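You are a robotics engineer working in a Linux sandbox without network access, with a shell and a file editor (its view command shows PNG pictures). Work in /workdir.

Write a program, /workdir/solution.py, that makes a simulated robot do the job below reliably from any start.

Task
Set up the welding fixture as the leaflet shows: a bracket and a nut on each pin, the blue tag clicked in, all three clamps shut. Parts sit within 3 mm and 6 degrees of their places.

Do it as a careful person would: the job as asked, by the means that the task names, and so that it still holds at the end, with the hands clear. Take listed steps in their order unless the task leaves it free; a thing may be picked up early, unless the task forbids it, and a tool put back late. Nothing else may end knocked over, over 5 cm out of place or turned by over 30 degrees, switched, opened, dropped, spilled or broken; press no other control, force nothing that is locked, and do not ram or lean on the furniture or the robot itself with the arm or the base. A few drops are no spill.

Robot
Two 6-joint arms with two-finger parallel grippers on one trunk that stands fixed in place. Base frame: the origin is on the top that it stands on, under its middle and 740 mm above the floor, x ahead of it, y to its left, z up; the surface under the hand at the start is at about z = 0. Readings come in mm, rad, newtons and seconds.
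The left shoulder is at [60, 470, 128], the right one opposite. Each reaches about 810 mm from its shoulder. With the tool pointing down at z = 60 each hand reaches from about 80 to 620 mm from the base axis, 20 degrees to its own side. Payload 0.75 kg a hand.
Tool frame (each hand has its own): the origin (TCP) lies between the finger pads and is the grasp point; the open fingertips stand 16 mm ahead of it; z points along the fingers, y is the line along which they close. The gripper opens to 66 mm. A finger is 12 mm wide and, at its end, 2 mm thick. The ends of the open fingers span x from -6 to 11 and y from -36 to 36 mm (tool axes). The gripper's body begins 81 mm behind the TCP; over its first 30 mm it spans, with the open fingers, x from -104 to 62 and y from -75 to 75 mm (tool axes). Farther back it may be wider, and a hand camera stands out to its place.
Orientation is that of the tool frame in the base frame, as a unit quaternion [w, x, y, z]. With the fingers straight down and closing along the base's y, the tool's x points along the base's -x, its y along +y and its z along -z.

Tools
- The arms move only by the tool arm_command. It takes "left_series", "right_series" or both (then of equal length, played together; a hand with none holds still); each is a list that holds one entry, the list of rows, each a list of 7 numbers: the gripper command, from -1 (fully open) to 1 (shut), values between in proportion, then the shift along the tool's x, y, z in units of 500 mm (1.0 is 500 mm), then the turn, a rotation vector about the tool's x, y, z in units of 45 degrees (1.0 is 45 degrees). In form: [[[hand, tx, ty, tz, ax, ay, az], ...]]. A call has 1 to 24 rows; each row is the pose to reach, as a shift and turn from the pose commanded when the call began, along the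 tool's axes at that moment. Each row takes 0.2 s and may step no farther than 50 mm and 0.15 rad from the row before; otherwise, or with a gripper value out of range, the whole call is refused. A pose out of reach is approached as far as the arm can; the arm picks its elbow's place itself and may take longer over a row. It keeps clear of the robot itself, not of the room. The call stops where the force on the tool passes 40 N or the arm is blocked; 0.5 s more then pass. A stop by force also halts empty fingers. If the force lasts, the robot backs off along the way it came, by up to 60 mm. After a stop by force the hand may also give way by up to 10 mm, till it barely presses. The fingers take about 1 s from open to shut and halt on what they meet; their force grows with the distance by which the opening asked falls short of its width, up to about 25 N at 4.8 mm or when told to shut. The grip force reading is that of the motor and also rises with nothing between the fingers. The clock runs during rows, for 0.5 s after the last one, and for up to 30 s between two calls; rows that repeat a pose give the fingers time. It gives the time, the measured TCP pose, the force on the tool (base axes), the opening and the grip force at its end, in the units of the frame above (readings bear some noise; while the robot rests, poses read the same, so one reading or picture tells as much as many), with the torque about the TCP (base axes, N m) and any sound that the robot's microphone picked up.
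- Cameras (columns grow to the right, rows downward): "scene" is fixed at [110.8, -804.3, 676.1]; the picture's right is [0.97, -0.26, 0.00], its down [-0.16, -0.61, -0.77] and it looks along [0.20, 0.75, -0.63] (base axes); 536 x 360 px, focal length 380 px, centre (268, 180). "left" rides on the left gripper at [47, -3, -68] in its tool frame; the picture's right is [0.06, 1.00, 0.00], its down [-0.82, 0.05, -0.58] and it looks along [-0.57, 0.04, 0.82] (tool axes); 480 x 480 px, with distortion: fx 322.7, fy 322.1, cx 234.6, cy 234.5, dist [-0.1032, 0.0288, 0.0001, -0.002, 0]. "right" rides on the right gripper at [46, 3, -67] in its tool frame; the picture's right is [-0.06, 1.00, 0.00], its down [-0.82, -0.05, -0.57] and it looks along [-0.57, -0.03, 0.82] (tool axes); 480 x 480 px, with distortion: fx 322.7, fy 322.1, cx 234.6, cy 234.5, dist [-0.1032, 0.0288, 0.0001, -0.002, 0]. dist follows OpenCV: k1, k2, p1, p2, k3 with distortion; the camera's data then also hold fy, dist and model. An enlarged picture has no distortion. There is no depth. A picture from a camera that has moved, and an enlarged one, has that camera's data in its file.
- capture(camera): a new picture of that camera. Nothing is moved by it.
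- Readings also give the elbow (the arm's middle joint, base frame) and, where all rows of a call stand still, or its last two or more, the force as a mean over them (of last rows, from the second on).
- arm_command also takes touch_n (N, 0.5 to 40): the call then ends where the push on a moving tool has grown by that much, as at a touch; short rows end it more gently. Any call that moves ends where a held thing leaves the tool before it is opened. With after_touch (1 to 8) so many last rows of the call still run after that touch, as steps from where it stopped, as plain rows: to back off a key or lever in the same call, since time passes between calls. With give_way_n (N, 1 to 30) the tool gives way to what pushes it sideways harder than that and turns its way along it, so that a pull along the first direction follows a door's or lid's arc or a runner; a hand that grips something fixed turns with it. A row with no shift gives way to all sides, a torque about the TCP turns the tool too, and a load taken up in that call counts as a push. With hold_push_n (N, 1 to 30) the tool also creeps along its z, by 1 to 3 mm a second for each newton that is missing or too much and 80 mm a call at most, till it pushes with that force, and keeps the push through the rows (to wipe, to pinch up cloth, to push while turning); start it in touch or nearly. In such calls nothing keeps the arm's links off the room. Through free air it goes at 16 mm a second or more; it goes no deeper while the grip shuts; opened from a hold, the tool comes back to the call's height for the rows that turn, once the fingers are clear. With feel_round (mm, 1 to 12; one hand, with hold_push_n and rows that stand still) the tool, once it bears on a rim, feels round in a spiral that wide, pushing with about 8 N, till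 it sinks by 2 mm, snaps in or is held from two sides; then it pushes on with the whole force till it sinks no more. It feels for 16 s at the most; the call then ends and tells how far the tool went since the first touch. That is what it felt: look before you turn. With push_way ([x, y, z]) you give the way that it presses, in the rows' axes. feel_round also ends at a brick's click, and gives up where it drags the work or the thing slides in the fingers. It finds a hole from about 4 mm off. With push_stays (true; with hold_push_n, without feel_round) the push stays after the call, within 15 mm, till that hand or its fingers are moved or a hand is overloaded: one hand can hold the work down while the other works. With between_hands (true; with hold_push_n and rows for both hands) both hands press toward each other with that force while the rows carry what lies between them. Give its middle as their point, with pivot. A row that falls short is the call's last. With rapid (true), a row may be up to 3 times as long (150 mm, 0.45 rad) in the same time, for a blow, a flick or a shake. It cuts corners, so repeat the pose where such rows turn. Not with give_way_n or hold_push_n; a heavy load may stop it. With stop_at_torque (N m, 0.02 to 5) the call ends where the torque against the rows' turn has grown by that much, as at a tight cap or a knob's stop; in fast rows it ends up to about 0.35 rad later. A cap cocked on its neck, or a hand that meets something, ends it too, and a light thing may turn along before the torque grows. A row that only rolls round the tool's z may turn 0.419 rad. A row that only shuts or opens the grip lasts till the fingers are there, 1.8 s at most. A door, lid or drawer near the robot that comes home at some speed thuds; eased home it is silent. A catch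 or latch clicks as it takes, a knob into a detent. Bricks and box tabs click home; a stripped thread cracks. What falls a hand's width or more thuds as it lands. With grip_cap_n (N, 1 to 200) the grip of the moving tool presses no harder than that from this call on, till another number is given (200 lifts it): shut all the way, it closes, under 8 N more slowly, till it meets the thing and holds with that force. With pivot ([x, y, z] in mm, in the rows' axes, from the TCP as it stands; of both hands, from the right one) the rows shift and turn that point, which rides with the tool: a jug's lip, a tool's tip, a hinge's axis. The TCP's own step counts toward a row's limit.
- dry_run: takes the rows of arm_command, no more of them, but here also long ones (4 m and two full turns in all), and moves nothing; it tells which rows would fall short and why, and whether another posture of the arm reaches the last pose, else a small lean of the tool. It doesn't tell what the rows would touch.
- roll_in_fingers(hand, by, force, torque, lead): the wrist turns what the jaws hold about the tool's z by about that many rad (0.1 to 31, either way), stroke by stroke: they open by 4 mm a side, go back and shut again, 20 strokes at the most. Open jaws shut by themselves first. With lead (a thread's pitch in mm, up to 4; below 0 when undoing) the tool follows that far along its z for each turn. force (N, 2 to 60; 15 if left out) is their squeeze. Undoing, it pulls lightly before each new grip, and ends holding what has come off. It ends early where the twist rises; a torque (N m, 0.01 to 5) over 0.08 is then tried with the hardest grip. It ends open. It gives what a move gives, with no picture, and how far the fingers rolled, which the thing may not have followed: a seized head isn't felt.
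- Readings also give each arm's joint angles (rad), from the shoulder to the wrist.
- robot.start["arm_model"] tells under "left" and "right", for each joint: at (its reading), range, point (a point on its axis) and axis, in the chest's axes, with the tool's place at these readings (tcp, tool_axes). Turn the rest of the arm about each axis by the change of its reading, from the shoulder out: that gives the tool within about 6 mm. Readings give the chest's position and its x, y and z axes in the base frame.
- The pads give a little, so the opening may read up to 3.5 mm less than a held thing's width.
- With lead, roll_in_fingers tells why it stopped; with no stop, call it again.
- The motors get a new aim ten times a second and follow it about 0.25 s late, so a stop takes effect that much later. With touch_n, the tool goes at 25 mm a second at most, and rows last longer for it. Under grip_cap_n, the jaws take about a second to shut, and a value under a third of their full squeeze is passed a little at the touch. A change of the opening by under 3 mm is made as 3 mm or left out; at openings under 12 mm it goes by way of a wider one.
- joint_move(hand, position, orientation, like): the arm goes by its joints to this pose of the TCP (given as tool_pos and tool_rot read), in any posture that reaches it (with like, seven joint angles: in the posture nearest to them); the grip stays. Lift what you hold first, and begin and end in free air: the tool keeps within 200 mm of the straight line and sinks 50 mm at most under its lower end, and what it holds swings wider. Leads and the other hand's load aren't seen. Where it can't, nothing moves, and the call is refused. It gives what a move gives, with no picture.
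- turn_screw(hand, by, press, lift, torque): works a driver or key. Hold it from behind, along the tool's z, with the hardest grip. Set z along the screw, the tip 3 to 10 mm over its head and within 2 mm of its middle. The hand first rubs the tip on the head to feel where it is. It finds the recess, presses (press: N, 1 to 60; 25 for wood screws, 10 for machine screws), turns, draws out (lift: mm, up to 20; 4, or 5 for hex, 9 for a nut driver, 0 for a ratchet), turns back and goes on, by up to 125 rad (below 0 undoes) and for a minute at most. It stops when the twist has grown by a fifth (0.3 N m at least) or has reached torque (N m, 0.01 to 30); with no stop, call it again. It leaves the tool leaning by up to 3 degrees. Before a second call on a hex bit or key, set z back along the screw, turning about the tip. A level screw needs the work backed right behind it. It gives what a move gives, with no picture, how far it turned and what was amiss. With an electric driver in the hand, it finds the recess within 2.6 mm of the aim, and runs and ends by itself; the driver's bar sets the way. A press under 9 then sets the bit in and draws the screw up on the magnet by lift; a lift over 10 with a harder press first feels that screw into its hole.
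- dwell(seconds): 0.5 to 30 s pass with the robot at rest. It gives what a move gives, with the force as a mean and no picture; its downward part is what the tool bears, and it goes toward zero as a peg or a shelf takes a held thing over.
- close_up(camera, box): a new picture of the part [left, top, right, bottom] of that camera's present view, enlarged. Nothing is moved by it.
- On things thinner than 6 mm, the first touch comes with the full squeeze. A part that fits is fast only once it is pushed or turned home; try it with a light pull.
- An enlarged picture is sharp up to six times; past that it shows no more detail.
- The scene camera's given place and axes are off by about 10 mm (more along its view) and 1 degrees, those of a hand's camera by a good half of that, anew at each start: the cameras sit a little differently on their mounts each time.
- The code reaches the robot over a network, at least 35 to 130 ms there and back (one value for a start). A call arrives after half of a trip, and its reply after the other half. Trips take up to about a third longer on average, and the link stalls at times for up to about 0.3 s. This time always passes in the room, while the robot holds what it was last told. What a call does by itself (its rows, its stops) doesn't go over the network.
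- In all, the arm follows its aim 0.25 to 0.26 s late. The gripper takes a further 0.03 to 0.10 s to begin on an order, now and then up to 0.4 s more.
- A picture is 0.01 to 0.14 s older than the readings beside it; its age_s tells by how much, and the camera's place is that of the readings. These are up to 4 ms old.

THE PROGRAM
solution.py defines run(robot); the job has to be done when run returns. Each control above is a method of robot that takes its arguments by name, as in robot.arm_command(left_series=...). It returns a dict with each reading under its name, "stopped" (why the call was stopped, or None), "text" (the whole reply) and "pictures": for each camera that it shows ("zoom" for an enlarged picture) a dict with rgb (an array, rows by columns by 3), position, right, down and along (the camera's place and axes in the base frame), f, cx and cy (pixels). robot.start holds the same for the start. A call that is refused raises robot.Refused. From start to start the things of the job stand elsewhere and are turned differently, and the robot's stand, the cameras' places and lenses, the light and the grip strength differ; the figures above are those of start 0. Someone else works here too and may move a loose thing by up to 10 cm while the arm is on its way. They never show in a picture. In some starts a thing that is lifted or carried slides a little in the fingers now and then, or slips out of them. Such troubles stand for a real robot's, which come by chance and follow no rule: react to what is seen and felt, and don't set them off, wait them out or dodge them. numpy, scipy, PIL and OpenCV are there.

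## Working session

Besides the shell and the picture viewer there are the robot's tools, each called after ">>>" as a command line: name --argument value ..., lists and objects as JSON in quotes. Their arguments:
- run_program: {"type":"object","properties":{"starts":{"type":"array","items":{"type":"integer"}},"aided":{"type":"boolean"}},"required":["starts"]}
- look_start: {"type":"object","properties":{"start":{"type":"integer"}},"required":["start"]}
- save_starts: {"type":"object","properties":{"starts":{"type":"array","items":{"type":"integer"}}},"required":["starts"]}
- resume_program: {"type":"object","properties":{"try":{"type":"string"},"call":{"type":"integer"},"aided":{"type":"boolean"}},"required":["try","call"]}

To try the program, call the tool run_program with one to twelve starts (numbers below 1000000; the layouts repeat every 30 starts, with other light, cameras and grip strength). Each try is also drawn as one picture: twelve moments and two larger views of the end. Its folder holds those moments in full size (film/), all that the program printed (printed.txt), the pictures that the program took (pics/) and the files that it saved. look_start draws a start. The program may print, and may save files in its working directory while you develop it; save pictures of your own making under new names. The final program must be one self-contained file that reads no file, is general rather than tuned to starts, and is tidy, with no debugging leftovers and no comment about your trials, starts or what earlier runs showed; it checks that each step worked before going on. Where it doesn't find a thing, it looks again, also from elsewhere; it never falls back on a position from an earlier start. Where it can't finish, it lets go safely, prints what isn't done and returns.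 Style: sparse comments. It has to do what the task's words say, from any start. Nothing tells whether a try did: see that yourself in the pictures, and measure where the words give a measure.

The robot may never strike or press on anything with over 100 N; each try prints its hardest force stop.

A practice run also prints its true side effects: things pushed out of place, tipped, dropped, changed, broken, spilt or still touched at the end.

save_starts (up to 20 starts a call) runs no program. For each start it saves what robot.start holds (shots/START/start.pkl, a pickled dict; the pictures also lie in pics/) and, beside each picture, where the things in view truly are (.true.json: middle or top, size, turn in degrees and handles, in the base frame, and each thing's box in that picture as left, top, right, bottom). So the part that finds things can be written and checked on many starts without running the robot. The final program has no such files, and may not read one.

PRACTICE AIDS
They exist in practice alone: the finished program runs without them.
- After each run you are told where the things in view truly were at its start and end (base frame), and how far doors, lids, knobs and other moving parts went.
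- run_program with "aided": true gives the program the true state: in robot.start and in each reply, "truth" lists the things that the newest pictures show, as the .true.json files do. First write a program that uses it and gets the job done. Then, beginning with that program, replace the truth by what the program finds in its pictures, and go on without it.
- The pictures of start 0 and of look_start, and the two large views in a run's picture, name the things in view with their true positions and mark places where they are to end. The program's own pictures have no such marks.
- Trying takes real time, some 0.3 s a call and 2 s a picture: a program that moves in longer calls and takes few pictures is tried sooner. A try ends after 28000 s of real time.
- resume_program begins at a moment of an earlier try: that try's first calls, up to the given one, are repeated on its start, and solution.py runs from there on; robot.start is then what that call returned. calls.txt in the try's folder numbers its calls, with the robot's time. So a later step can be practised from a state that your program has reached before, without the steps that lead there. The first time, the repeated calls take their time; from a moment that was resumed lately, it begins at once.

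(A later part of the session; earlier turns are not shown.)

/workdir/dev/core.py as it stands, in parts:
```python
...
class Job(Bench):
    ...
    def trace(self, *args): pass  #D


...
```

>>> run_program --starts '[136,137,138,139,140,141,142,143,144,145,146,147]'

```text
start 136: the program ran to its end; ended at 1307 s after 943 calls; force stops 0; side effects: none; picture: runs/061_start136/film.png
truly, at the start (base frame, mm): copper electrode middle [385.0, -113.0, 15.0], turned 2.0 degrees; white rest block middle [130.0, -214.0, 21.0], turned 4.0 degrees; bracket blank middle [222.0, 470.0, 17.0], turned 74.0 degrees; copper electrode middle [550.0, -226.0, 15.0], turned -108.0 degrees; black locating pin middle [246.0, -161.0, 31.0], turned -91.0 degrees; white rest block middle [398.0, -189.0, 21.0], turned 16.0 degrees; bracket blank middle [337.0, 420.0, 17.0], turned -89.0 degrees; weld nut middle [247.0, -125.0, 24.0], turned -91.0 degrees; copper electrode middle [134.0, 11.0, 15.0], turned 180.0 degrees; black locating pin middle [306.0, -162.0, 31.0], turned -91.0 degrees; white rest block middle [264.0, -371.0, 21.0], turned -161.0 degrees; bracket blank middle [482.0, 495.0, 17.0], turned 122.0 degrees; weld nut middle [307.0, -126.0, 24.0], turned -91.0 degrees; blue data tag middle [418.0, -362.0, 13.0], turned 84.0 degrees; right red clamp middle [454.0, 0.0, 79.0], turned to 90.0 degrees (shut 0.0, open 90.0); middle red clamp middle [454.0, 100.0, 79.0], turned to 90.0 degrees (shut 0.0, open 90.0)
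truly, at the end (base frame, mm): black locating pin middle [294.0, 200.0, 35.0], turned -30.0 degrees; white rest block middle [370.0, 100.0, 29.0], turned -90.0 degrees; bracket blank middle [309.0, 102.0, 55.0], turned 179.0 degrees; weld nut middle [295.0, 200.0, 45.0], turned -150.0 degrees; black locating pin middle [295.0, 101.0, 35.0], turned -76.0 degrees; white rest block middle [370.0, 200.0, 29.0], turned 90.0 degrees; bracket blank middle [309.0, 1.0, 55.0], turned 180.0 degrees; weld nut middle [294.0, 101.0, 45.0], turned -150.0 degrees; black locating pin middle [295.0, 1.0, 35.0], turned -89.0 degrees; white rest block middle [370.0, 1.0, 29.0], turned 90.0 degrees; bracket blank middle [310.0, 200.0, 55.0], turned 179.0 degrees; weld nut middle [294.0, 2.0, 45.0], turned -90.0 degrees; blue data tag middle [233.0, 50.0, 21.0], turned 144.0 degrees; middle red clamp middle [414.0, 100.0, 93.0], turned to -0.0 degrees (shut 0.0, open 90.0); left red clamp middle [414.0, 200.0, 93.0], turned to 0.0 degrees (shut 0.0, open 90.0); right red clamp middle [414.0, 0.0, 93.0], turned to -0.0 degrees (shut 0.0, open 90.0)
truly, parts that move: right red clamp turns from 0 (shut) to 90 (open) degrees: 90 at the start, -0 to 90 on the way, -0 at the end; middle red clamp turns from 0 (shut) to 90 (open) degrees: 90 at the start, 0 to 90 on the way, -0 at the end; left red clamp turns from 0 (shut) to 90 (open) degrees: 90 at the start, 0 to 90 on the way, 0 at the end
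370 trouble: the block is not where it was
943 The fixture is set up.

start 137: the program ran to its end; ended at 1151 s after 725 calls; force stops 0; side effects: none; picture: runs/061_start137/film.png
truly, at the start (base frame, mm): copper electrode middle [360.0, -465.0, 15.0], turned 110.0 degrees; black locating pin middle [149.0, -214.0, 31.0], turned -86.0 degrees; white rest block middle [488.0, -266.0, 21.0], turned 75.0 degrees; bracket blank middle [251.0, 346.0, 17.0], turned -90.0 degrees; weld nut middle [146.0, -178.0, 24.0], turned -86.0 degrees; copper electrode middle [445.0, -363.0, 15.0], turned 122.0 degrees; black locating pin middle [208.0, -210.0, 31.0], turned -86.0 degrees; white rest block middle [390.0, -238.0, 21.0], turned 59.0 degrees; bracket blank middle [77.0, 193.0, 17.0], turned -79.0 degrees; weld nut middle [206.0, -174.0, 24.0], turned -86.0 degrees; copper electrode middle [223.0, -424.0, 15.0], turned 58.0 degrees; black locating pin middle [268.0, -206.0, 31.0], turned -86.0 degrees; white rest block middle [270.0, -302.0, 21.0], turned 15.0 degrees; bracket blank middle [359.0, 390.0, 17.0], turned 110.0 degrees; weld nut middle [266.0, -170.0, 24.0], turned -86.0 degrees; blue data tag middle [279.0, -388.0, 13.0], turned 27.0 degrees
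truly, at the end (base frame, mm): black locating pin middle [296.0, -49.0, 35.0], turned -105.0 degrees; white rest block middle [370.0, 50.0, 29.0], turned -90.0 degrees; bracket blank middle [311.0, 50.0, 55.0], turned 179.0 degrees; weld nut middle [297.0, -49.0, 45.0], turned -90.0 degrees; black locating pin middle [296.0, 51.0, 35.0], turned -91.0 degrees; white rest block middle [370.0, 151.0, 29.0], turned 90.0 degrees; bracket blank middle [310.0, -49.0, 55.0], turned 179.0 degrees; weld nut middle [297.0, 51.0, 45.0], turned -30.0 degrees; black locating pin middle [295.0, 150.0, 35.0], turned -28.0 degrees; white rest block middle [370.0, -49.0, 29.0], turned -90.0 degrees; bracket blank middle [310.0, 150.0, 55.0], turned -180.0 degrees; weld nut middle [296.0, 149.0, 45.0], turned -90.0 degrees; blue data tag middle [233.0, 0.0, 21.0], turned 87.0 degrees; middle red clamp middle [414.0, 50.0, 93.0], turned to 0.1 degrees (shut 0.0, open 90.0); left red clamp middle [414.0, 150.0, 93.0], turned to -0.0 degrees (shut 0.0, open 90.0); right red clamp middle [414.0, -50.0, 93.0], turned to -0.0 degrees (shut 0.0, open 90.0)
truly, parts that move: middle red clamp turns from 0 (shut) to 90 (open) degrees: 0.1 at the start, 0.1 to 0.1 on the way, 0.1 at the end; left red clamp turns from 0 (shut) to 90 (open) degrees: -0 at the start, -0 to -0 on the way, -0 at the end; right red clamp turns from 0 (shut) to 90 (open) degrees: -0 at the start, -0 to -0 on the way, -0 at the end
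725 The fixture is set up.

start 138: the program ran to its end; ended at 1260 s after 713 calls; force stops 0; side effects: none; picture: runs/061_start138/film.png
truly, at the start (base frame, mm): copper electrode middle [170.0, -169.0, 15.0], turned 2.0 degrees; black locating pin middle [268.0, -207.0, 31.0], turned -94.0 degrees; white rest block middle [50.0, -212.0, 21.0], turned -19.0 degrees; bracket blank middle [65.0, 153.0, 17.0], turned -115.0 degrees; weld nut middle [270.0, -172.0, 24.0], turned -94.0 degrees; copper electrode middle [456.0, -213.0, 15.0], turned 150.0 degrees; black locating pin middle [328.0, -212.0, 31.0], turned -94.0 degrees; white rest block middle [374.0, -428.0, 21.0], turned -85.0 degrees; bracket blank middle [342.0, 358.0, 17.0], turned -97.0 degrees; weld nut middle [330.0, -176.0, 24.0], turned -94.0 degrees; copper electrode middle [478.0, -15.0, 15.0], turned -7.0 degrees; black locating pin middle [387.0, -216.0, 31.0], turned -94.0 degrees; white rest block middle [406.0, -356.0, 21.0], turned 180.0 degrees; bracket blank middle [464.0, 340.0, 17.0], turned 92.0 degrees; weld nut middle [390.0, -180.0, 24.0], turned -94.0 degrees; blue data tag middle [474.0, -145.0, 13.0], turned 61.0 degrees
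truly, at the end (base frame, mm): black locating pin middle [296.0, 150.0, 35.0], turned 64.0 degrees; white rest block middle [370.0, 150.0, 29.0], turned -90.0 degrees; bracket blank middle [311.0, -49.0, 55.0], turned 180.0 degrees; weld nut middle [297.0, 149.0, 45.0], turned -89.0 degrees; black locating pin middle [296.0, 51.0, 35.0], turned -75.0 degrees; white rest block middle [370.0, -49.0, 29.0], turned 90.0 degrees; bracket blank middle [310.0, 51.0, 55.0], turned -180.0 degrees; weld nut middle [296.0, 52.0, 45.0], turned -30.0 degrees; black locating pin middle [296.0, -49.0, 35.0], turned -71.0 degrees; white rest block middle [370.0, 51.0, 29.0], turned 90.0 degrees; bracket blank middle [311.0, 150.0, 55.0], turned 180.0 degrees; weld nut middle [296.0, -49.0, 45.0], turned -90.0 degrees; blue data tag middle [233.0, 0.0, 21.0], turned 90.0 degrees; middle red clamp middle [414.0, 50.0, 93.0], turned to -0.0 degrees (shut 0.0, open 90.0); left red clamp middle [414.0, 150.0, 93.0], turned to -0.0 degrees (shut 0.0, open 90.0); right red clamp middle [414.0, -50.0, 93.0], turned to 0.0 degrees (shut 0.0, open 90.0)
truly, parts that move: right red clamp turns from 0 (shut) to 90 (open) degrees: 90 at the start, 0 to 90 on the way, 0 at the end; middle red clamp turns from 0 (shut) to 90 (open) degrees: 90 at the start, -0 to 90 on the way, -0 at the end; left red clamp turns from 0 (shut) to 90 (open) degrees: 90 at the start, -0 to 90 on the way, -0 at the end
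713 The fixture is set up.

start 139: the program ran to its end; ended at 1244 s after 837 calls; force stops 0; side effects: none; picture: runs/061_start139/film.png
truly, at the start (base frame, mm): copper electrode middle [229.0, -319.0, 15.0], turned 162.0 degrees; black locating pin middle [250.0, -250.0, 31.0], turned -76.0 degrees; white rest block middle [-26.0, -111.0, 21.0], turned 175.0 degrees; bracket blank middle [140.0, 280.0, 17.0], turned 33.0 degrees; weld nut middle [241.0, -216.0, 24.0], turned -76.0 degrees; copper electrode middle [434.0, -111.0, 15.0], turned -125.0 degrees; black locating pin middle [308.0, -236.0, 31.0], turned -76.0 degrees; white rest block middle [407.0, -330.0, 21.0], turned -27.0 degrees; bracket blank middle [299.0, 312.0, 17.0], turned -87.0 degrees; weld nut middle [300.0, -201.0, 24.0], turned -76.0 degrees; copper electrode middle [529.0, -192.0, 15.0], turned -176.0 degrees; black locating pin middle [367.0, -221.0, 31.0], turned -76.0 degrees; white rest block middle [118.0, -327.0, 21.0], turned 124.0 degrees; bracket blank middle [388.0, 382.0, 17.0], turned -91.0 degrees; weld nut middle [358.0, -186.0, 24.0], turned -76.0 degrees; blue data tag middle [100.0, -93.0, 13.0], turned -166.0 degrees
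truly, at the end (base frame, mm): black locating pin middle [246.0, -49.0, 35.0], turned -60.0 degrees; white rest block middle [320.0, 150.0, 29.0], turned -90.0 degrees; bracket blank middle [260.0, -50.0, 55.0], turned 179.0 degrees; weld nut middle [246.0, -50.0, 45.0], turned -90.0 degrees; black locating pin middle [245.0, 51.0, 35.0], turned 90.0 degrees; white rest block middle [320.0, -50.0, 29.0], turned -90.0 degrees; bracket blank middle [259.0, 50.0, 55.0], turned 179.0 degrees; weld nut middle [244.0, 51.0, 45.0], turned 30.0 degrees; black locating pin middle [245.0, 150.0, 35.0], turned -14.0 degrees; white rest block middle [320.0, 50.0, 29.0], turned -90.0 degrees; bracket blank middle [259.0, 149.0, 55.0], turned 180.0 degrees; weld nut middle [246.0, 149.0, 45.0], turned -150.0 degrees; blue data tag middle [183.0, 0.0, 21.0], turned 179.0 degrees; middle red clamp middle [364.0, 50.0, 93.0], turned to 0.0 degrees (shut 0.0, open 90.0); left red clamp middle [364.0, 150.0, 93.0], turned to -0.0 degrees (shut 0.0, open 90.0); right red clamp middle [364.0, -50.0, 93.0], turned to 0.0 degrees (shut 0.0, open 90.0)
truly, parts that move: middle red clamp turns from 0 (shut) to 90 (open) degrees: 0 at the start, 0 to 0 on the way, 0 at the end; left red clamp turns from 0 (shut) to 90 (open) degrees: -0 at the start, -0 to -0 on the way, -0 at the end; right red clamp turns from 0 (shut) to 90 (open) degrees: 0 at the start, 0 to 0 on the way, 0 at the end
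179 trouble: stopped in row 8 (right hand): the held thing left the tool; the commanded pose is now the measured one
837 The fixture is set up.

start 140: the program ran to its end; ended at 1183 s after 858 calls; force stops 0; side effects: none; picture: runs/061_start140/film.png
truly, at the start (base frame, mm): copper electrode middle [85.0, -286.0, 15.0], turned -123.0 degrees; black locating pin middle [251.0, -251.0, 31.0], turned -88.0 degrees; white rest block middle [284.0, -360.0, 21.0], turned 151.0 degrees; bracket blank middle [110.0, 184.0, 17.0], turned 81.0 degrees; weld nut middle [250.0, -215.0, 24.0], turned -88.0 degrees; copper electrode middle [74.0, -105.0, 15.0], turned 61.0 degrees; black locating pin middle [311.0, -248.0, 31.0], turned -88.0 degrees; white rest block middle [514.0, -276.0, 21.0], turned 7.0 degrees; bracket blank middle [329.0, 344.0, 17.0], turned 93.0 degrees; weld nut middle [310.0, -212.0, 24.0], turned -88.0 degrees; copper electrode middle [475.0, -493.0, 15.0], turned -151.0 degrees; black locating pin middle [371.0, -246.0, 31.0], turned -88.0 degrees; white rest block middle [524.0, -389.0, 21.0], turned -164.0 degrees; bracket blank middle [586.0, 353.0, 17.0], turned 105.0 degrees; weld nut middle [370.0, -210.0, 24.0], turned -88.0 degrees; blue data tag middle [466.0, -203.0, 13.0], turned -36.0 degrees
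truly, at the end (base frame, mm): black locating pin middle [296.0, -99.0, 35.0], turned -73.0 degrees; white rest block middle [370.0, 0.0, 29.0], turned 90.0 degrees; bracket blank middle [311.0, -99.0, 55.0], turned -180.0 degrees; weld nut middle [297.0, -99.0, 45.0], turned -90.0 degrees; black locating pin middle [296.0, 0.0, 35.0], turned -75.0 degrees; white rest block middle [370.0, 101.0, 29.0], turned 90.0 degrees; bracket blank middle [311.0, 0.0, 55.0], turned 180.0 degrees; weld nut middle [296.0, 0.0, 45.0], turned -90.0 degrees; black locating pin middle [296.0, 101.0, 35.0], turned -45.0 degrees; white rest block middle [370.0, -100.0, 29.0], turned -90.0 degrees; bracket blank middle [311.0, 100.0, 55.0], turned 180.0 degrees; weld nut middle [296.0, 100.0, 45.0], turned -30.0 degrees; blue data tag middle [233.0, -50.0, 21.0], turned 9.0 degrees; middle red clamp middle [414.0, 0.0, 93.0], turned to 0.1 degrees (shut 0.0, open 90.0); left red clamp middle [414.0, 100.0, 93.0], turned to 0.0 degrees (shut 0.0, open 90.0); right red clamp middle [414.0, -100.0, 93.0], turned to 0.2 degrees (shut 0.0, open 90.0)
truly, parts that move: right red clamp turns from 0 (shut) to 90 (open) degrees: 90 at the start, 0.2 to 90 on the way, 0.2 at the end; left red clamp turns from 0 (shut) to 90 (open) degrees: 90 at the start, 0 to 90 on the way, 0 at the end; middle red clamp turns from 0 (shut) to 90 (open) degrees: 90 at the start, 0.1 to 90 on the way, 0.1 at the end
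650 trouble: the bracket is not where it was
858 The fixture is set up.

start 141: the program ran to its end; ended at 1388 s after 899 calls; force stops 0; side effects: none; picture: runs/061_start141/film.png
truly, at the start (base frame, mm): copper electrode middle [407.0, -254.0, 15.0], turned -99.0 degrees; white rest block middle [340.0, -488.0, 21.0], turned 141.0 degrees; bracket blank middle [51.0, 316.0, 17.0], turned 44.0 degrees; copper electrode middle [325.0, -393.0, 15.0], turned 46.0 degrees; bracket blank middle [228.0, 239.0, 17.0], turned -102.0 degrees; copper electrode middle [194.0, -393.0, 15.0], turned 82.0 degrees; white rest block middle [424.0, -350.0, 21.0], turned 44.0 degrees; bracket blank middle [453.0, 249.0, 17.0], turned 118.0 degrees; pin and nut holder middle [267.0, -289.0, 13.0], turned -79.0 degrees; right red clamp middle [404.0, -150.0, 79.0], turned to 90.0 degrees (shut 0.0, open 90.0); leaflet middle [597.0, -104.0, 133.0], turned -89.0 degrees; middle red clamp middle [404.0, -50.0, 79.0], turned to 90.0 degrees (shut 0.0, open 90.0); left red clamp middle [404.0, 50.0, 79.0], turned to 90.0 degrees (shut 0.0, open 90.0)
truly, at the end (base frame, mm): black locating pin middle [246.0, -149.0, 35.0], turned -60.0 degrees; white rest block middle [320.0, -150.0, 29.0], turned -90.0 degrees; bracket blank middle [261.0, 50.0, 55.0], turned 179.0 degrees; weld nut middle [245.0, -149.0, 45.0], turned -90.0 degrees; black locating pin middle [245.0, -49.0, 35.0], turned -61.0 degrees; white rest block middle [320.0, 50.0, 29.0], turned 90.0 degrees; bracket blank middle [260.0, -149.0, 55.0], turned 179.0 degrees; weld nut middle [245.0, -49.0, 45.0], turned -91.0 degrees; black locating pin middle [246.0, 50.0, 35.0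], turned -178.0 degrees; white rest block middle [320.0, -50.0, 29.0], turned -90.0 degrees; bracket blank middle [259.0, -49.0, 55.0], turned 180.0 degrees; weld nut middle [246.0, 52.0, 45.0], turned -151.0 degrees; blue data tag middle [183.0, -100.0, 21.0], turned -167.0 degrees; middle red clamp middle [364.0, -50.0, 93.0], turned to 0.0 degrees (shut 0.0, open 90.0); left red clamp middle [364.0, 50.0, 93.0], turned to 0.0 degrees (shut 0.0, open 90.0); right red clamp middle [364.0, -150.0, 93.0], turned to 0.0 degrees (shut 0.0, open 90.0)
truly, parts that move: right red clamp turns from 0 (shut) to 90 (open) degrees: 90 at the start, 0 to 90 on the way, 0 at the end; middle red clamp turns from 0 (shut) to 90 (open) degrees: 90 at the start, 0 to 90 on the way, 0 at the end; left red clamp turns from 0 (shut) to 90 (open) degrees: 90 at the start, 0 to 90 on the way, 0 at the end
409 trouble: stopped in row 6 (right hand): the held thing left the tool; the commanded pose is now the measured one
496 trouble: the block lies another way
677 trouble: the bracket has slid too far in the fingers
681 trouble: there is no place to set the bracket down
684 trouble: there is no place to set the bracket down
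687 trouble: there is no place to set the bracket down
706 trouble: stopped in row 8 (left hand): the held thing left the tool; the commanded pose is now the measured one
899 The fixture is set up.

start 142: the program ran to its end; ended at 1246 s after 681 calls; force stops 0; side effects: none; picture: runs/061_start142/film.png
truly, at the start (base frame, mm): copper electrode middle [125.0, -86.0, 15.0], turned 136.0 degrees; black locating pin middle [225.0, -239.0, 31.0], turned -119.0 degrees; white rest block middle [600.0, -300.0, 21.0], turned -24.0 degrees; bracket blank middle [160.0, 235.0, 17.0], turned -2.0 degrees; weld nut middle [243.0, -208.0, 24.0], turned -119.0 degrees; copper electrode middle [288.0, -462.0, 15.0], turned -106.0 degrees; black locating pin middle [278.0, -268.0, 31.0], turned -119.0 degrees; white rest block middle [153.0, -259.0, 21.0], turned 95.0 degrees; bracket blank middle [380.0, 360.0, 17.0], turned -173.0 degrees; weld nut middle [295.0, -237.0, 24.0], turned -119.0 degrees; copper electrode middle [494.0, -273.0, 15.0], turned -8.0 degrees; black locating pin middle [330.0, -298.0, 31.0], turned -119.0 degrees; white rest block middle [366.0, -461.0, 21.0], turned -60.0 degrees; bracket blank middle [474.0, 206.0, 17.0], turned -67.0 degrees; weld nut middle [348.0, -266.0, 24.0], turned -119.0 degrees; blue data tag middle [522.0, -13.0, 13.0], turned 117.0 degrees
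truly, at the end (base frame, mm): black locating pin middle [295.0, 99.0, 35.0], turned -98.0 degrees; white rest block middle [370.0, 0.0, 29.0], turned 90.0 degrees; bracket blank middle [309.0, 0.0, 55.0], turned 179.0 degrees; weld nut middle [296.0, 99.0, 45.0], turned 149.0 degrees; black locating pin middle [295.0, 0.0, 35.0], turned -104.0 degrees; white rest block middle [371.0, 101.0, 29.0], turned -90.0 degrees; bracket blank middle [309.0, 99.0, 55.0], turned -179.0 degrees; weld nut middle [296.0, 0.0, 45.0], turned -90.0 degrees; black locating pin middle [296.0, -99.0, 35.0], turned -90.0 degrees; white rest block middle [370.0, -100.0, 29.0], turned -90.0 degrees; bracket blank middle [310.0, -99.0, 55.0], turned 179.0 degrees; weld nut middle [296.0, -98.0, 45.0], turned -90.0 degrees; blue data tag middle [233.0, -50.0, 21.0], turned -47.0 degrees; middle red clamp middle [414.0, 0.0, 93.0], turned to 0.2 degrees (shut 0.0, open 90.0); left red clamp middle [414.0, 100.0, 93.0], turned to -0.0 degrees (shut 0.0, open 90.0); right red clamp middle [414.0, -100.0, 93.0], turned to -0.0 degrees (shut 0.0, open 90.0)
truly, parts that move: middle red clamp turns from 0 (shut) to 90 (open) degrees: 0.2 at the start, 0.2 to 0.2 on the way, 0.2 at the end; left red clamp turns from 0 (shut) to 90 (open) degrees: -0 at the start, -0 to -0 on the way, -0 at the end; right red clamp turns from 0 (shut) to 90 (open) degrees: -0 at the start, -0 to -0 on the way, -0 at the end
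681 The fixture is set up.

start 143: the program ran to its end; ended at 1181 s after 1013 calls; force stops 0; side effects: none; picture: runs/061_start143/film.png
truly, at the start (base frame, mm): copper electrode middle [172.0, -385.0, 15.0], turned -90.0 degrees; black locating pin middle [240.0, -269.0, 31.0], turned -80.0 degrees; white rest block middle [42.0, -326.0, 21.0], turned -139.0 degrees; bracket blank middle [194.0, 298.0, 17.0], turned 115.0 degrees; copper electrode middle [370.0, -88.0, 15.0], turned 102.0 degrees; black locating pin middle [299.0, -259.0, 31.0], turned -80.0 degrees; white rest block middle [230.0, -526.0, 21.0], turned 85.0 degrees; bracket blank middle [0.0, 186.0, 17.0], turned -139.0 degrees; copper electrode middle [-23.0, -111.0, 15.0], turned 37.0 degrees; black locating pin middle [358.0, -249.0, 31.0], turned -80.0 degrees; white rest block middle [276.0, -338.0, 21.0], turned 10.0 degrees; bracket blank middle [439.0, 355.0, 17.0], turned 44.0 degrees; blue data tag middle [377.0, -359.0, 13.0], turned 71.0 degrees; pin and nut holder middle [296.0, -241.0, 13.0], turned -80.0 degrees; right red clamp middle [354.0, -100.0, 79.0], turned to 90.0 degrees (shut 0.0, open 90.0); left red clamp middle [354.0, 100.0, 79.0], turned to 90.0 degrees (shut 0.0, open 90.0)
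truly, at the end (base frame, mm): black locating pin middle [195.0, -101.0, 35.0], turned -60.0 degrees; white rest block middle [271.0, 100.0, 29.0], turned 90.0 degrees; bracket blank middle [209.0, -1.0, 55.0], turned 180.0 degrees; weld nut middle [194.0, -100.0, 45.0], turned -91.0 degrees; black locating pin middle [195.0, -1.0, 35.0], turned -45.0 degrees; white rest block middle [270.0, -101.0, 29.0], turned -90.0 degrees; bracket blank middle [209.0, -100.0, 55.0], turned 179.0 degrees; weld nut middle [195.0, -1.0, 45.0], turned -90.0 degrees; black locating pin middle [196.0, 101.0, 35.0], turned -45.0 degrees; white rest block middle [270.0, 0.0, 29.0], turned -90.0 degrees; bracket blank middle [210.0, 100.0, 55.0], turned -179.0 degrees; weld nut middle [196.0, 101.0, 45.0], turned 151.0 degrees; blue data tag middle [133.0, -50.0, 21.0], turned 131.0 degrees; middle red clamp middle [314.0, 0.0, 93.0], turned to 0.0 degrees (shut 0.0, open 90.0); left red clamp middle [314.0, 100.0, 93.0], turned to 0.0 degrees (shut 0.0, open 90.0); right red clamp middle [314.0, -100.0, 93.0], turned to 0.0 degrees (shut 0.0, open 90.0)
truly, parts that move: right red clamp turns from 0 (shut) to 90 (open) degrees: 90 at the start, 0 to 90 on the way, 0 at the end; left red clamp turns from 0 (shut) to 90 (open) degrees: 90 at the start, 0 to 90 on the way, 0 at the end; middle red clamp turns from 0 (shut) to 90 (open) degrees: 90 at the start, 0 to 90 on the way, 0 at the end
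228 trouble: a pose is out of reach
1013 The fixture is set up.

start 144: the program ran to its end; ended at 1130 s after 633 calls; force stops 0; side effects: none; picture: runs/061_start144/film.png
truly, at the start (base frame, mm): copper electrode middle [397.0, -200.0, 15.0], turned 53.0 degrees; black locating pin middle [190.0, -184.0, 31.0], turned -91.0 degrees; white rest block middle [35.0, -255.0, 21.0], turned -67.0 degrees; bracket blank middle [79.0, 263.0, 17.0], turned -73.0 degrees; weld nut middle [191.0, -148.0, 24.0], turned -91.0 degrees; copper electrode middle [475.0, -283.0, 15.0], turned 56.0 degrees; black locating pin middle [250.0, -185.0, 31.0], turned -91.0 degrees; white rest block middle [436.0, -119.0, 21.0], turned -87.0 degrees; bracket blank middle [303.0, 322.0, 17.0], turned -106.0 degrees; weld nut middle [251.0, -149.0, 24.0], turned -91.0 degrees; copper electrode middle [324.0, -245.0, 15.0], turned 67.0 degrees; black locating pin middle [310.0, -186.0, 31.0], turned -91.0 degrees; white rest block middle [393.0, -348.0, 21.0], turned 21.0 degrees; bracket blank middle [553.0, 347.0, 17.0], turned -38.0 degrees; weld nut middle [311.0, -150.0, 24.0], turned -91.0 degrees; blue data tag middle [291.0, -352.0, 13.0], turned -143.0 degrees
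truly, at the end (base frame, mm): black locating pin middle [245.0, 151.0, 35.0], turned -122.0 degrees; white rest block middle [320.0, 50.0, 29.0], turned 90.0 degrees; bracket blank middle [260.0, -51.0, 55.0], turned 179.0 degrees; weld nut middle [244.0, 150.0, 45.0], turned -150.0 degrees; black locating pin middle [245.0, 50.0, 35.0], turned -179.0 degrees; white rest block middle [321.0, 151.0, 29.0], turned -90.0 degrees; bracket blank middle [260.0, 49.0, 55.0], turned 180.0 degrees; weld nut middle [245.0, 51.0, 45.0], turned -90.0 degrees; black locating pin middle [245.0, -50.0, 35.0], turned -74.0 degrees; white rest block middle [320.0, -50.0, 29.0], turned -90.0 degrees; bracket blank middle [259.0, 151.0, 55.0], turned 179.0 degrees; weld nut middle [246.0, -50.0, 45.0], turned -30.0 degrees; blue data tag middle [183.0, 0.0, 21.0], turned -98.0 degrees; middle red clamp middle [364.0, 50.0, 93.0], turned to 0.1 degrees (shut 0.0, open 90.0); left red clamp middle [364.0, 150.0, 93.0], turned to 0.1 degrees (shut 0.0, open 90.0); right red clamp middle [364.0, -50.0, 93.0], turned to 0.0 degrees (shut 0.0, open 90.0)
truly, parts that move: middle red clamp turns from 0 (shut) to 90 (open) degrees: 0.1 at the start, 0.1 to 0.1 on the way, 0.1 at the end; left red clamp turns from 0 (shut) to 90 (open) degrees: 0.1 at the start, 0.1 to 0.1 on the way, 0.1 at the end; right red clamp turns from 0 (shut) to 90 (open) degrees: 0 at the start, 0 to 0 on the way, 0 at the end
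633 The fixture is set up.

start 145: the program ran to its end; ended at 1416 s after 1023 calls; force stops 0; side effects: none; picture: runs/061_start145/film.png
truly, at the start (base frame, mm): copper electrode middle [568.0, -353.0, 15.0], turned 52.0 degrees; black locating pin middle [272.0, -246.0, 31.0], turned -92.0 degrees; white rest block middle [239.0, -478.0, 21.0], turned 92.0 degrees; bracket blank middle [165.0, 329.0, 17.0], turned 0.0 degrees; weld nut middle [273.0, -210.0, 24.0], turned -92.0 degrees; copper electrode middle [488.0, -209.0, 15.0], turned -111.0 degrees; black locating pin middle [332.0, -248.0, 31.0], turned -92.0 degrees; white rest block middle [179.0, -381.0, 21.0], turned 102.0 degrees; bracket blank middle [386.0, 312.0, 17.0], turned -85.0 degrees; weld nut middle [333.0, -212.0, 24.0], turned -92.0 degrees; copper electrode middle [448.0, -326.0, 15.0], turned 154.0 degrees; black locating pin middle [392.0, -250.0, 31.0], turned -92.0 degrees; white rest block middle [325.0, -488.0, 21.0], turned 45.0 degrees; bracket blank middle [529.0, 320.0, 17.0], turned 52.0 degrees; weld nut middle [393.0, -214.0, 24.0], turned -92.0 degrees; blue data tag middle [178.0, -299.0, 13.0], turned 24.0 degrees
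truly, at the end (base frame, mm): black locating pin middle [295.0, 100.0, 35.0], turned -75.0 degrees; white rest block middle [370.0, 1.0, 29.0], turned -90.0 degrees; bracket blank middle [310.0, 2.0, 55.0], turned 180.0 degrees; weld nut middle [295.0, 101.0, 45.0], turned 149.0 degrees; black locating pin middle [296.0, 1.0, 35.0], turned -77.0 degrees; white rest block middle [371.0, 101.0, 29.0], turned -90.0 degrees; bracket blank middle [309.0, -98.0, 55.0], turned 179.0 degrees; weld nut middle [296.0, 1.0, 45.0], turned -90.0 degrees; black locating pin middle [295.0, -99.0, 35.0], turned -61.0 degrees; white rest block middle [370.0, -100.0, 29.0], turned -90.0 degrees; bracket blank middle [309.0, 100.0, 55.0], turned -178.0 degrees; weld nut middle [296.0, -98.0, 45.0], turned -90.0 degrees; blue data tag middle [233.0, -50.0, 21.0], turned 40.0 degrees; middle red clamp middle [414.0, 0.0, 93.0], turned to 0.2 degrees (shut 0.0, open 90.0); left red clamp middle [414.0, 100.0, 93.0], turned to -0.0 degrees (shut 0.0, open 90.0); right red clamp middle [414.0, -100.0, 93.0], turned to 0.0 degrees (shut 0.0, open 90.0)
truly, parts that move: left red clamp turns from 0 (shut) to 90 (open) degrees: 90 at the start, -0 to 90 on the way, -0 at the end; right red clamp turns from 0 (shut) to 90 (open) degrees: 90 at the start, 0 to 90 on the way, 0 at the end; middle red clamp turns from 0 (shut) to 90 (open) degrees: 90 at the start, 0.2 to 90 on the way, 0.2 at the end
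489 trouble: the block is not where it was
506 trouble: the block lies another way
857 trouble: the nut does not go in
1023 The fixture is set up.

start 146: the program ran to its end; ended at 1340 s after 945 calls; force stops 0; side effects: none; picture: runs/061_start146/film.png
truly, at the start (base frame, mm): copper electrode middle [225.0, -311.0, 15.0], turned -14.0 degrees; black locating pin middle [160.0, -240.0, 31.0], turned -70.0 degrees; white rest block middle [283.0, -327.0, 21.0], turned -69.0 degrees; bracket blank middle [152.0, 291.0, 17.0], turned -45.0 degrees; weld nut middle [148.0, -206.0, 24.0], turned -70.0 degrees; copper electrode middle [219.0, -385.0, 15.0], turned 31.0 degrees; black locating pin middle [217.0, -219.0, 31.0], turned -70.0 degrees; white rest block middle [495.0, -189.0, 21.0], turned 65.0 degrees; bracket blank middle [361.0, 371.0, 17.0], turned -95.0 degrees; weld nut middle [204.0, -185.0, 24.0], turned -70.0 degrees; copper electrode middle [153.0, -342.0, 15.0], turned 11.0 degrees; black locating pin middle [273.0, -198.0, 31.0], turned -70.0 degrees; white rest block middle [442.0, -274.0, 21.0], turned -169.0 degrees; bracket blank middle [491.0, 217.0, 17.0], turned -97.0 degrees; weld nut middle [261.0, -165.0, 24.0], turned -70.0 degrees; blue data tag middle [405.0, -188.0, 13.0], turned 1.0 degrees
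truly, at the end (base frame, mm): black locating pin middle [295.0, -49.0, 35.0], turned -76.0 degrees; white rest block middle [370.0, -50.0, 29.0], turned 90.0 degrees; bracket blank middle [309.0, 50.0, 55.0], turned 179.0 degrees; weld nut middle [296.0, -48.0, 45.0], turned -90.0 degrees; black locating pin middle [295.0, 50.0, 35.0], turned -60.0 degrees; white rest block middle [370.0, 151.0, 29.0], turned 90.0 degrees; bracket blank middle [309.0, 151.0, 55.0], turned -180.0 degrees; weld nut middle [294.0, 51.0, 45.0], turned -30.0 degrees; black locating pin middle [295.0, 150.0, 35.0], turned -180.0 degrees; white rest block middle [370.0, 50.0, 29.0], turned 90.0 degrees; bracket blank middle [310.0, -49.0, 55.0], turned 179.0 degrees; weld nut middle [295.0, 150.0, 45.0], turned -90.0 degrees; blue data tag middle [233.0, 0.0, 21.0], turned 33.0 degrees; middle red clamp middle [414.0, 50.0, 93.0], turned to 0.0 degrees (shut 0.0, open 90.0); left red clamp middle [414.0, 150.0, 93.0], turned to 0.0 degrees (shut 0.0, open 90.0); right red clamp middle [414.0, -50.0, 93.0], turned to 0.0 degrees (shut 0.0, open 90.0)
truly, parts that move: middle red clamp turns from 0 (shut) to 90 (open) degrees: 0 at the start, 0 to 0 on the way, 0 at the end; left red clamp turns from 0 (shut) to 90 (open) degrees: 0 at the start, 0 to 0 on the way, 0 at the end; right red clamp turns from 0 (shut) to 90 (open) degrees: 0 at the start, 0 to 0 on the way, 0 at the end
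945 The fixture is set up.

start 147: the program ran to its end; ended at 1210 s after 750 calls; force stops 0; side effects: none; picture: runs/061_start147/film.png
truly, at the start (base frame, mm): copper electrode middle [497.0, -169.0, 15.0], turned -23.0 degrees; black locating pin middle [210.0, -275.0, 31.0], turned -106.0 degrees; white rest block middle [450.0, -333.0, 21.0], turned -4.0 degrees; bracket blank middle [107.0, 247.0, 17.0], turned 123.0 degrees; weld nut middle [220.0, -241.0, 24.0], turned -106.0 degrees; copper electrode middle [126.0, -161.0, 15.0], turned 119.0 degrees; black locating pin middle [268.0, -291.0, 31.0], turned -106.0 degrees; white rest block middle [219.0, -522.0, 21.0], turned -106.0 degrees; bracket blank middle [332.0, 325.0, 17.0], turned -65.0 degrees; weld nut middle [278.0, -257.0, 24.0], turned -106.0 degrees; copper electrode middle [59.0, -260.0, 15.0], turned -59.0 degrees; black locating pin middle [326.0, -308.0, 31.0], turned -106.0 degrees; white rest block middle [403.0, -467.0, 21.0], turned 47.0 degrees; bracket blank middle [510.0, 292.0, 17.0], turned 166.0 degrees; weld nut middle [335.0, -273.0, 24.0], turned -106.0 degrees; pin and nut holder middle [273.0, -274.0, 13.0], turned -106.0 degrees
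truly, at the end (base frame, mm): black locating pin middle [296.0, 100.0, 35.0], turned -90.0 degrees; white rest block middle [370.0, 100.0, 29.0], turned -90.0 degrees; bracket blank middle [310.0, -98.0, 55.0], turned 179.0 degrees; weld nut middle [297.0, 99.0, 45.0], turned -90.0 degrees; black locating pin middle [295.0, 1.0, 35.0], turned -90.0 degrees; white rest block middle [370.0, -99.0, 29.0], turned -90.0 degrees; bracket blank middle [310.0, 101.0, 55.0], turned 179.0 degrees; weld nut middle [295.0, 2.0, 45.0], turned -90.0 degrees; black locating pin middle [295.0, -99.0, 35.0], turned -74.0 degrees; white rest block middle [370.0, 1.0, 29.0], turned -90.0 degrees; bracket blank middle [310.0, 0.0, 55.0], turned 180.0 degrees; weld nut middle [296.0, -98.0, 45.0], turned -90.0 degrees; blue data tag middle [233.0, -50.0, 21.0], turned 157.0 degrees; middle red clamp middle [414.0, 0.0, 93.0], turned to -0.0 degrees (shut 0.0, open 90.0); left red clamp middle [414.0, 100.0, 93.0], turned to 0.0 degrees (shut 0.0, open 90.0); right red clamp middle [414.0, -100.0, 93.0], turned to -0.0 degrees (shut 0.0, open 90.0)
truly, parts that move: right red clamp turns from 0 (shut) to 90 (open) degrees: 90 at the start, -0 to 90 on the way, -0 at the end; left red clamp turns from 0 (shut) to 90 (open) degrees: 90 at the start, 0 to 90 on the way, 0 at the end; middle red clamp turns from 0 (shut) to 90 (open) degrees: 90 at the start, 0 to 90 on the way, -0 at the end
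750 The fixture is set up.
```

```bash
cd /workdir; awk '$1>=660 && $1<=730' runs/061_start141/trace.txt | grep -v ckpt | cut -c1-130; echo; awk '$1>=205 && $1<=245' runs/061_start143/trace.txt | grep -v ckpt | cut -c1-130
```

```text
664 move bracket left True 0.28 9
668 #110 take bracket l [-0.2 -0.8 0.2 -0.0 -0.0 -0.7] 159 0.81 1.00 x1.2
671 #111 take bracket l [0.2 0.0 0.0 -0.0 -0.0 0.9] 175 0.91 1.00 x1.2
672   land [0.2 -0.4 0.7] [-1.3 0.2 4.4]
673   grip bracket [0.0 -0.4 0.7 0.2 0.1 -0.4] 56.2
677 #112 load bracket l [-7.7 -0.3 -11.7 0.3 22.6 -2.0] 178 0.61 0.99 x1.0
677 #113 under pin l [0.0 0.0 0.0 0.0 0.0 0.0] 0 0.00 1.00 x1.0
677 trouble: the bracket has slid too far in the fingers
681 #114 load bracket l [-0.4 -0.9 1.8 0.5 -0.8 -1.1] 174 0.73 0.99 x1.0
681 trouble: there is no place to set the bracket down
684 #115 load bracket l [-0.2 -0.1 0.1 0.0 -0.1 -0.1] 174 0.75 0.99 x1.0
684 trouble: there is no place to set the bracket down
687 #116 load bracket l [0.0 -0.1 -0.0 -0.2 0.0 -0.0] 174 0.74 0.99 x1.0
687 trouble: there is no place to set the bracket down
696 #117 search l []
696 move bracket left True 0.03 0
700 #118 take bracket l [0.3 1.5 -0.0 -0.0 0.0 -0.7] 229 0.87 0.99 x1.2
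703 #119 take bracket l [0.1 0.0 0.1 -0.0 0.0 0.1] 229 0.85 0.98 x1.2
704   land [0.6 -0.6 0.7] [0.0 -1.4 4.0]
705   grip bracket [0.6 -0.7 0.7 0.1 0.1 -0.4] 56.2
706 trouble: stopped in row 8 (left hand): the held thing left the tool; the commanded pose is now the measured one
713 #120 search l []
713 move bracket left True 0.03 0
716 #121 take bracket l [0.7 1.5 -0.2 0.0 -0.0 0.6] 229 0.82 0.98 x1.2
719 #122 take bracket l [0.7 0.0 -0.4 0.0 -0.0 -0.3] 229 0.85 0.98 x1.2
720   land [0.1 0.2 -0.2] [0.7 -0.6 3.4]
721   grip bracket [-0.2 -0.0 -0.2 0.2 0.1 0.5] 55.8
725 #123 load bracket l [0.8 -1.0 -3.2 -0.0 4.3 -2.1] 216 0.75 0.97 x1.0
725 #124 under pin l [0.0 0.0 0.0 0.0 0.0 0.0] 0 0.00 1.00 x1.0
726   land [-0.1 0.3 -1.3] [0.7 -1.4 1.1]
728 #125 load bracket l [0.7 -0.2 -0.3 0.3 -1.1 -0.4] 215 0.80 0.97 x1.0
728 #126 under pin l [0.0 0.0 0.0 0.0 0.0 0.0] 0 0.00 1.00 x1.0
728   over [-0.8 0.7 28.5]
729   press 5 [0.0 0.0] [0.7 -0.1 -5.2] [1.6 -1.1 1.0]
730   press 12 [-0.3 0.0] [-0.0 0.4 -11.5] [0.2 0.1 0.8]

221 move electrode right True 0.92 17
224 #17 take electrode r [0.6 0.9 1.2 0.0 0.0 -0.0] 153 1.00 0.98 x3.7
227 #18 take electrode r [0.1 -0.1 -0.1 0.0 -0.0 -0.0] 153 1.00 0.98 x3.1
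228 trouble: a pose is out of reach
```

```bash
cd /workdir; awk '$1>=785 && $1<=900' runs/061_start145/trace.txt | grep -v ckpt | cut -c1-110
```

```text
786 #110 take bracket l [-0.0 -0.7 -0.1 -0.0 0.0 0.7] 191 0.86 1.00 x1.4
787   land [0.2 -0.8 -0.2] [1.3 -0.8 3.8]
788   grip bracket [0.5 -0.6 -0.2 -0.3 -0.0 -0.4] 55.8
793 #111 load bracket l [-0.1 -0.4 0.4 0.0 0.3 -0.9] 186 0.81 0.99 x1.0
793 #112 under pin l [0.0 0.0 0.0 0.0 0.0 0.0] 0 0.00 1.00 x1.0
794   land [0.6 1.1 -1.9] [0.4 -1.1 1.7]
796 #113 load bracket l [0.3 -0.2 0.3 0.0 -0.0 -0.5] 186 0.82 1.00 x1.0
796 #114 under pin l [0.0 0.0 0.0 0.0 0.0 0.0] 0 0.00 1.00 x1.0
796   over [0.2 1.4 28.6]
797   press 5 [0.0 0.0] [1.2 -0.5 -5.4] [0.9 -1.1 1.6]
798   press 12 [-0.8 0.4] [0.5 0.5 -11.2] [0.8 -0.9 1.4]
799   down [-0.3 -0.6 0.0] [0.8 0.5 8.5]
805 #115 take bracket l [0.8 1.4 0.0 -0.0 -0.0 1.2] 162 0.74 1.00 x1.6
805   proud 0.5676622346302547
805 move nut right True 1.61 17
809 #116 take holder r [-0.9 1.3 0.5 -0.0 0.0 -0.6] 61 1.00 1.00 x1.2
811 #117 take nut r [0.2 0.1 0.3 -0.0 -0.0 -0.0] 114 1.00 1.00 x4.9
814 #118 take nut r [-0.1 0.1 0.3 -0.0 -0.0 0.2] 114 0.90 1.00 x4.0
815   land [0.5 1.2 -0.7] [1.6 1.3 3.7]
816   grip nut [1.4 -0.2 -0.3 0.1 -0.1 -0.0] 16.2
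820 #119 load nut r [0.7 0.6 0.3 -0.0 -1.0 -0.0] 114 0.92 1.00 x3.0
820 #120 under pin r [-0.1 -0.2 0.0 -0.0 -0.0 0.0] 60 0.98 1.00 x3.0
821   land [1.2 -0.3 0.9] [-6.1 -12.8 -0.9]
823 #121 load nut r [-0.0 0.0 0.2 -0.2 -0.5 -0.0] 114 0.86 1.00 x4.0
823 #122 under pin r [-0.0 0.0 0.0 0.0 0.0 0.0] 0 0.00 1.00 x4.0
823   over [1.4 -0.1 28.1]
824   press 5 [0.0 0.0] [-0.8 -0.6 -6.7] [10.8 20.8 0.9]
825   press 12 [0.5 0.4] [-1.3 0.2 -15.9] [-2.5 -5.0 1.9]
826   down [-0.8 1.1 2.5] [6.1 10.2 15.3]
827   down [-0.7 1.4 2.5] [4.9 8.3 17.6]
828   land [1.3 -1.0 0.2] [-8.8 -17.6 -2.5]
830 #123 load nut r [-0.1 0.1 0.1 -0.2 -0.2 0.1] 114 0.82 1.00 x4.0
830 #124 under pin r [-0.0 0.0 0.0 0.0 0.0 0.0] 0 0.00 1.00 x4.0
830   over [1.3 -0.8 27.3]
831   press 5 [0.0 0.0] [-1.5 -0.9 -6.7] [11.4 20.6 0.7]
832   press 12 [1.3 0.7] [-1.2 0.3 -12.6] [-2.2 -4.3 2.9]
833   down [0.6 2.3 2.6] [4.3 6.8 15.9]
834   down [0.8 2.4 2.6] [4.9 7.8 17.5]
835   land [-0.6 0.1 0.7] [-6.4 -13.6 -0.9]
837 #125 load nut r [-0.1 0.1 -0.1 -0.1 -0.0 -0.1] 105 0.89 1.00 x4.0
837 #126 under pin r [-0.0 0.0 0.0 0.0 0.0 0.0] 0 0.00 1.00 x4.0
837   over [-0.5 0.2 27.6]
838   press 5 [0.0 0.0] [-1.5 -0.5 -8.8] [10.7 19.6 0.5]
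839   press 12 [1.2 0.4] [-0.4 0.7 -12.7] [1.6 3.9 4.4]
840   down [-0.2 1.4 2.6] [1.5 1.7 12.0]
841   down [-0.2 1.6 2.6] [-5.0 -11.1 9.5]
842   land [-1.1 0.7 0.0] [-0.7 -2.1 1.5]
844 #127 load nut r [-0.0 -0.1 -0.5 -0.1 -0.1 -0.0] 111 0.91 1.00 x4.0
844 #128 under pin r [-0.0 0.0 0.0 0.0 0.0 0.0] 0 0.00 1.00 x4.0
844   over [-1.1 0.7 26.5]
845   press 5 [0.0 0.0] [-1.7 0.7 -2.7] [7.0 13.2 2.3]
847   press 5 [1.9 -1.0] [1.5 -2.0 -7.5] [6.3 13.0 0.6]
848   press 12 [0.9 0.5] [-0.4 -0.2 -16.0] [-8.7 -17.3 -1.1]
849   down [-0.4 1.2 2.4] [6.0 9.8 15.0]
850   down [-0.1 1.5 2.5] [-1.6 -3.9 13.0]
851   land [0.2 -0.4 -0.8] [-9.1 -18.5 -3.1]
853 #129 load nut r [-0.1 -0.0 -0.0 -0.1 0.0 -0.0] 112 0.86 1.00 x4.0
853 #130 under pin r [-0.0 0.0 0.0 0.0 0.0 0.0] 0 0.00 1.00 x4.0
853   over [0.0 -0.3 26.2]
854   press 5 [0.0 0.0] [-0.3 -1.6 -6.3] [5.9 10.7 2.2]
855   press 12 [0.3 1.3] [-0.8 0.2 -14.3] [-6.8 -14.3 0.8]
856   down [0.1 2.3 2.7] [4.6 5.8 13.9]
857   down [0.3 2.6 2.7] [5.5 6.8 18.2]
857 trouble: the nut does not go in
861 #131 load nut r [0.2 -0.1 0.1 -0.0 0.1 -0.1] 110 0.90 1.00 x4.0
864 #132 load nut r [0.1 -0.1 0.2 -0.1 0.0 -0.0] 111 0.91 1.00 x2.7
864 #133 under pin r [-0.0 -0.7 0.0 -0.0 -0.0 0.0] 66 0.83 1.00 x2.7
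865   land [0.8 0.3 0.9] [-8.1 -16.8 -2.5]
867 #134 load nut r [-0.1 0.1 0.2 0.2 0.0 0.0] 114 0.82 1.00 x4.0
867 #135 under pin r [-0.0 0.0 0.0 0.0 0.0 0.0] 0 0.00 1.00 x4.0
867   over [0.8 0.5 28.0]
868   press 5 [0.0 0.0] [-1.9 -0.8 -7.7] [6.2 12.1 2.8]
869   press 12 [1.7 0.7] [-1.3 -0.1 -14.4] [-8.6 -15.5 -0.6]
870   down [-0.4 2.4 2.6] [1.1 3.0 10.6]
871   down [-0.2 2.8 2.7] [4.0 7.3 16.9]
872   land [0.7 -1.6 -0.2] [-8.9 -18.0 -2.5]
874 #136 load nut r [-0.1 0.0 0.0 -0.1 0.0 0.0] 108 0.86 1.00 x4.0
874 #137 under pin r [-0.0 0.0 0.0 0.0 0.0 0.0] 0 0.00 1.00 x4.0
874   over [0.7 -1.6 26.8]
876   press 5 [0.0 0.0] [-1.4 -0.4 -12.7] [3.7 7.5 4.1]
877   press 12 [1.1 0.3] [-1.0 0.5 -14.2] [-8.5 -15.9 -0.8]
878   down [-0.3 1.4 2.4] [3.1 5.6 12.7]
879   down [-0.2 1.8 2.4] [4.8 7.6 17.5]
880   land [-0.6 -0.7 -1.4] [-8.1 -17.3 -2.3]
882 #138 load nut r [-0.2 0.1 0.1 -0.1 0.0 -0.0] 107 0.91 1.00 x4.0
882 #139 under pin r [-0.0 0.0 0.0 0.0 0.0 0.0] 0 0.00 1.00 x4.0
882   over [-0.6 -0.6 25.7]
883   press 5 [0.0 0.0] [-0.3 0.1 -6.2] [4.3 8.2 2.7]
884   press 12 [0.2 -0.1] [-1.0 0.1 -11.7] [2.3 4.8 4.4]
885   down [-0.8 0.9 2.1] [3.5 5.9 11.3]
886   down [-0.4 1.6 2.1] [3.1 3.8 14.1]
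891 #140 take nut r [-0.5 -0.2 0.9 -0.0 0.0 0.0] 92 0.72 1.00 x4.7
891   proud 2.507251297195301
891 move nut right True 0.49 0
894 #141 take holder r [-0.2 -0.2 -0.2 -0.0 0.0 0.2] 56 1.00 1.00 x1.0
896 #142 take nut r [0.3 0.4 0.7 -0.0 -0.0 -0.2] 115 0.83 1.00 x4.8
899 #143 take nut r [0.0 0.4 0.0 0.0 0.0 0.1] 115 0.83 1.00 x3.9
900   land [0.7 0.2 0.0] [1.5 0.8 4.0]
```

```bash
cd /workdir/dev; python3 - <<'EOF'
import glob,re,collections,numpy as np
D=collections.defaultdict(list);T=collections.Counter();P=collections.defaultdict(list)
for run in sorted(glob.glob('/workdir/runs/05[179]_*')+glob.glob('/workdir/runs/061_*')+glob.glob('/workdir/runs/04[678]_*')):
    kind=None;last=None
    for l in open(run+'/trace.txt'):
        w=l.split()
        if w[1]=='move': kind=w[2]+('' if w[4]=='True' else '*')
        if w[1]=='down': last=float(w[4].strip(']'))
        elif last is not None and w[1]!='ckpt':
            D[kind].append(last);last=None
        if w[1]=='proud': P[kind].append(float(w[2]))
        if w[1]=='trouble:': T[' '.join(w[2:])[:60] if w[2]!='stopped' else 'stopped '+' '.join(w[8:13])]+=1
for k,v in D.items():
    v=np.array(v);print(k,len(v),np.percentile(v,[1,50,90,99]).round(1),'fails',np.sort(v[v>=2.3]),'proud',np.percentile(P[k],[50,95,99,100]).round(1))
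for k,v in T.most_common(): print(v,k)
EOF
```

```text
tag 83 [0.3 0.9 1.1 1.3] fails [] proud [1.2 2.3 3.7 5.8]
electrode 247 [-0.1  0.5  0.8  1. ] fails [] proud [0.7 1.9 3.8 5.6]
pin 246 [-0.8  0.4  1.   1.4] fails [] proud [1.5 2.  2.4 3.4]
block* 36 [0.1 0.8 1.2 1.5] fails [] proud [1.2 1.7 2.2 2.4]
block 252 [-0.3  0.5  1.1  3.4] fails [2.8 3.3 3.6 3.8 4.7] proud [0.8 1.3 1.5 1.7]
bracket* 50 [-1.8 -0.1  0.8  1.7] fails [] proud [0.6 1.8 3.  3.1]
bracket 244 [-1.3  0.2  0.8  1.5] fails [2.4] proud [1.6 3.6 4.  4.7]
nut 251 [0.2 0.8 1.2 2.6] fails [2.3 2.3 2.4 2.5 2.5 2.6 2.6 2.7 2.7] proud [1.4 1.7 2.1 2.5]
nut* 33 [0.2 0.8 1.3 1.4] fails [] proud [1.2 1.9 2.1 2.1]
tag* 10 [-0.4  0.4  1.5  1.9] fails [] proud [0.  1.  1.1 1.1]
electrode* 8 [0.1 0.6 0.8 0.8] fails [] proud [0.6 1.3 1.4 1.4]
18 stopped the held thing left the
16 the block is not where it was
11 the bracket is not where it was
9 the electrode is not where it was
9 a clamp's handle is not in the fingers
8 the pins and nuts were not found
7 there is no place to set the bracket down
7 not found: electrode
6 not found: block
4 the bracket has slid too far in the fingers
3 a pose is out of reach
3 the block lies another way
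2 stopped the force on the tool
2 the block has slid too far in the fingers
2 the electrode lies another way
1 the bracket does not go in
1 the fingers did not get round the pin
1 no free way
1 the tag is not where it was
1 the bracket is not seen in the fingers
1 the nut has slid too far in the fingers
1 the nut does not go in
```

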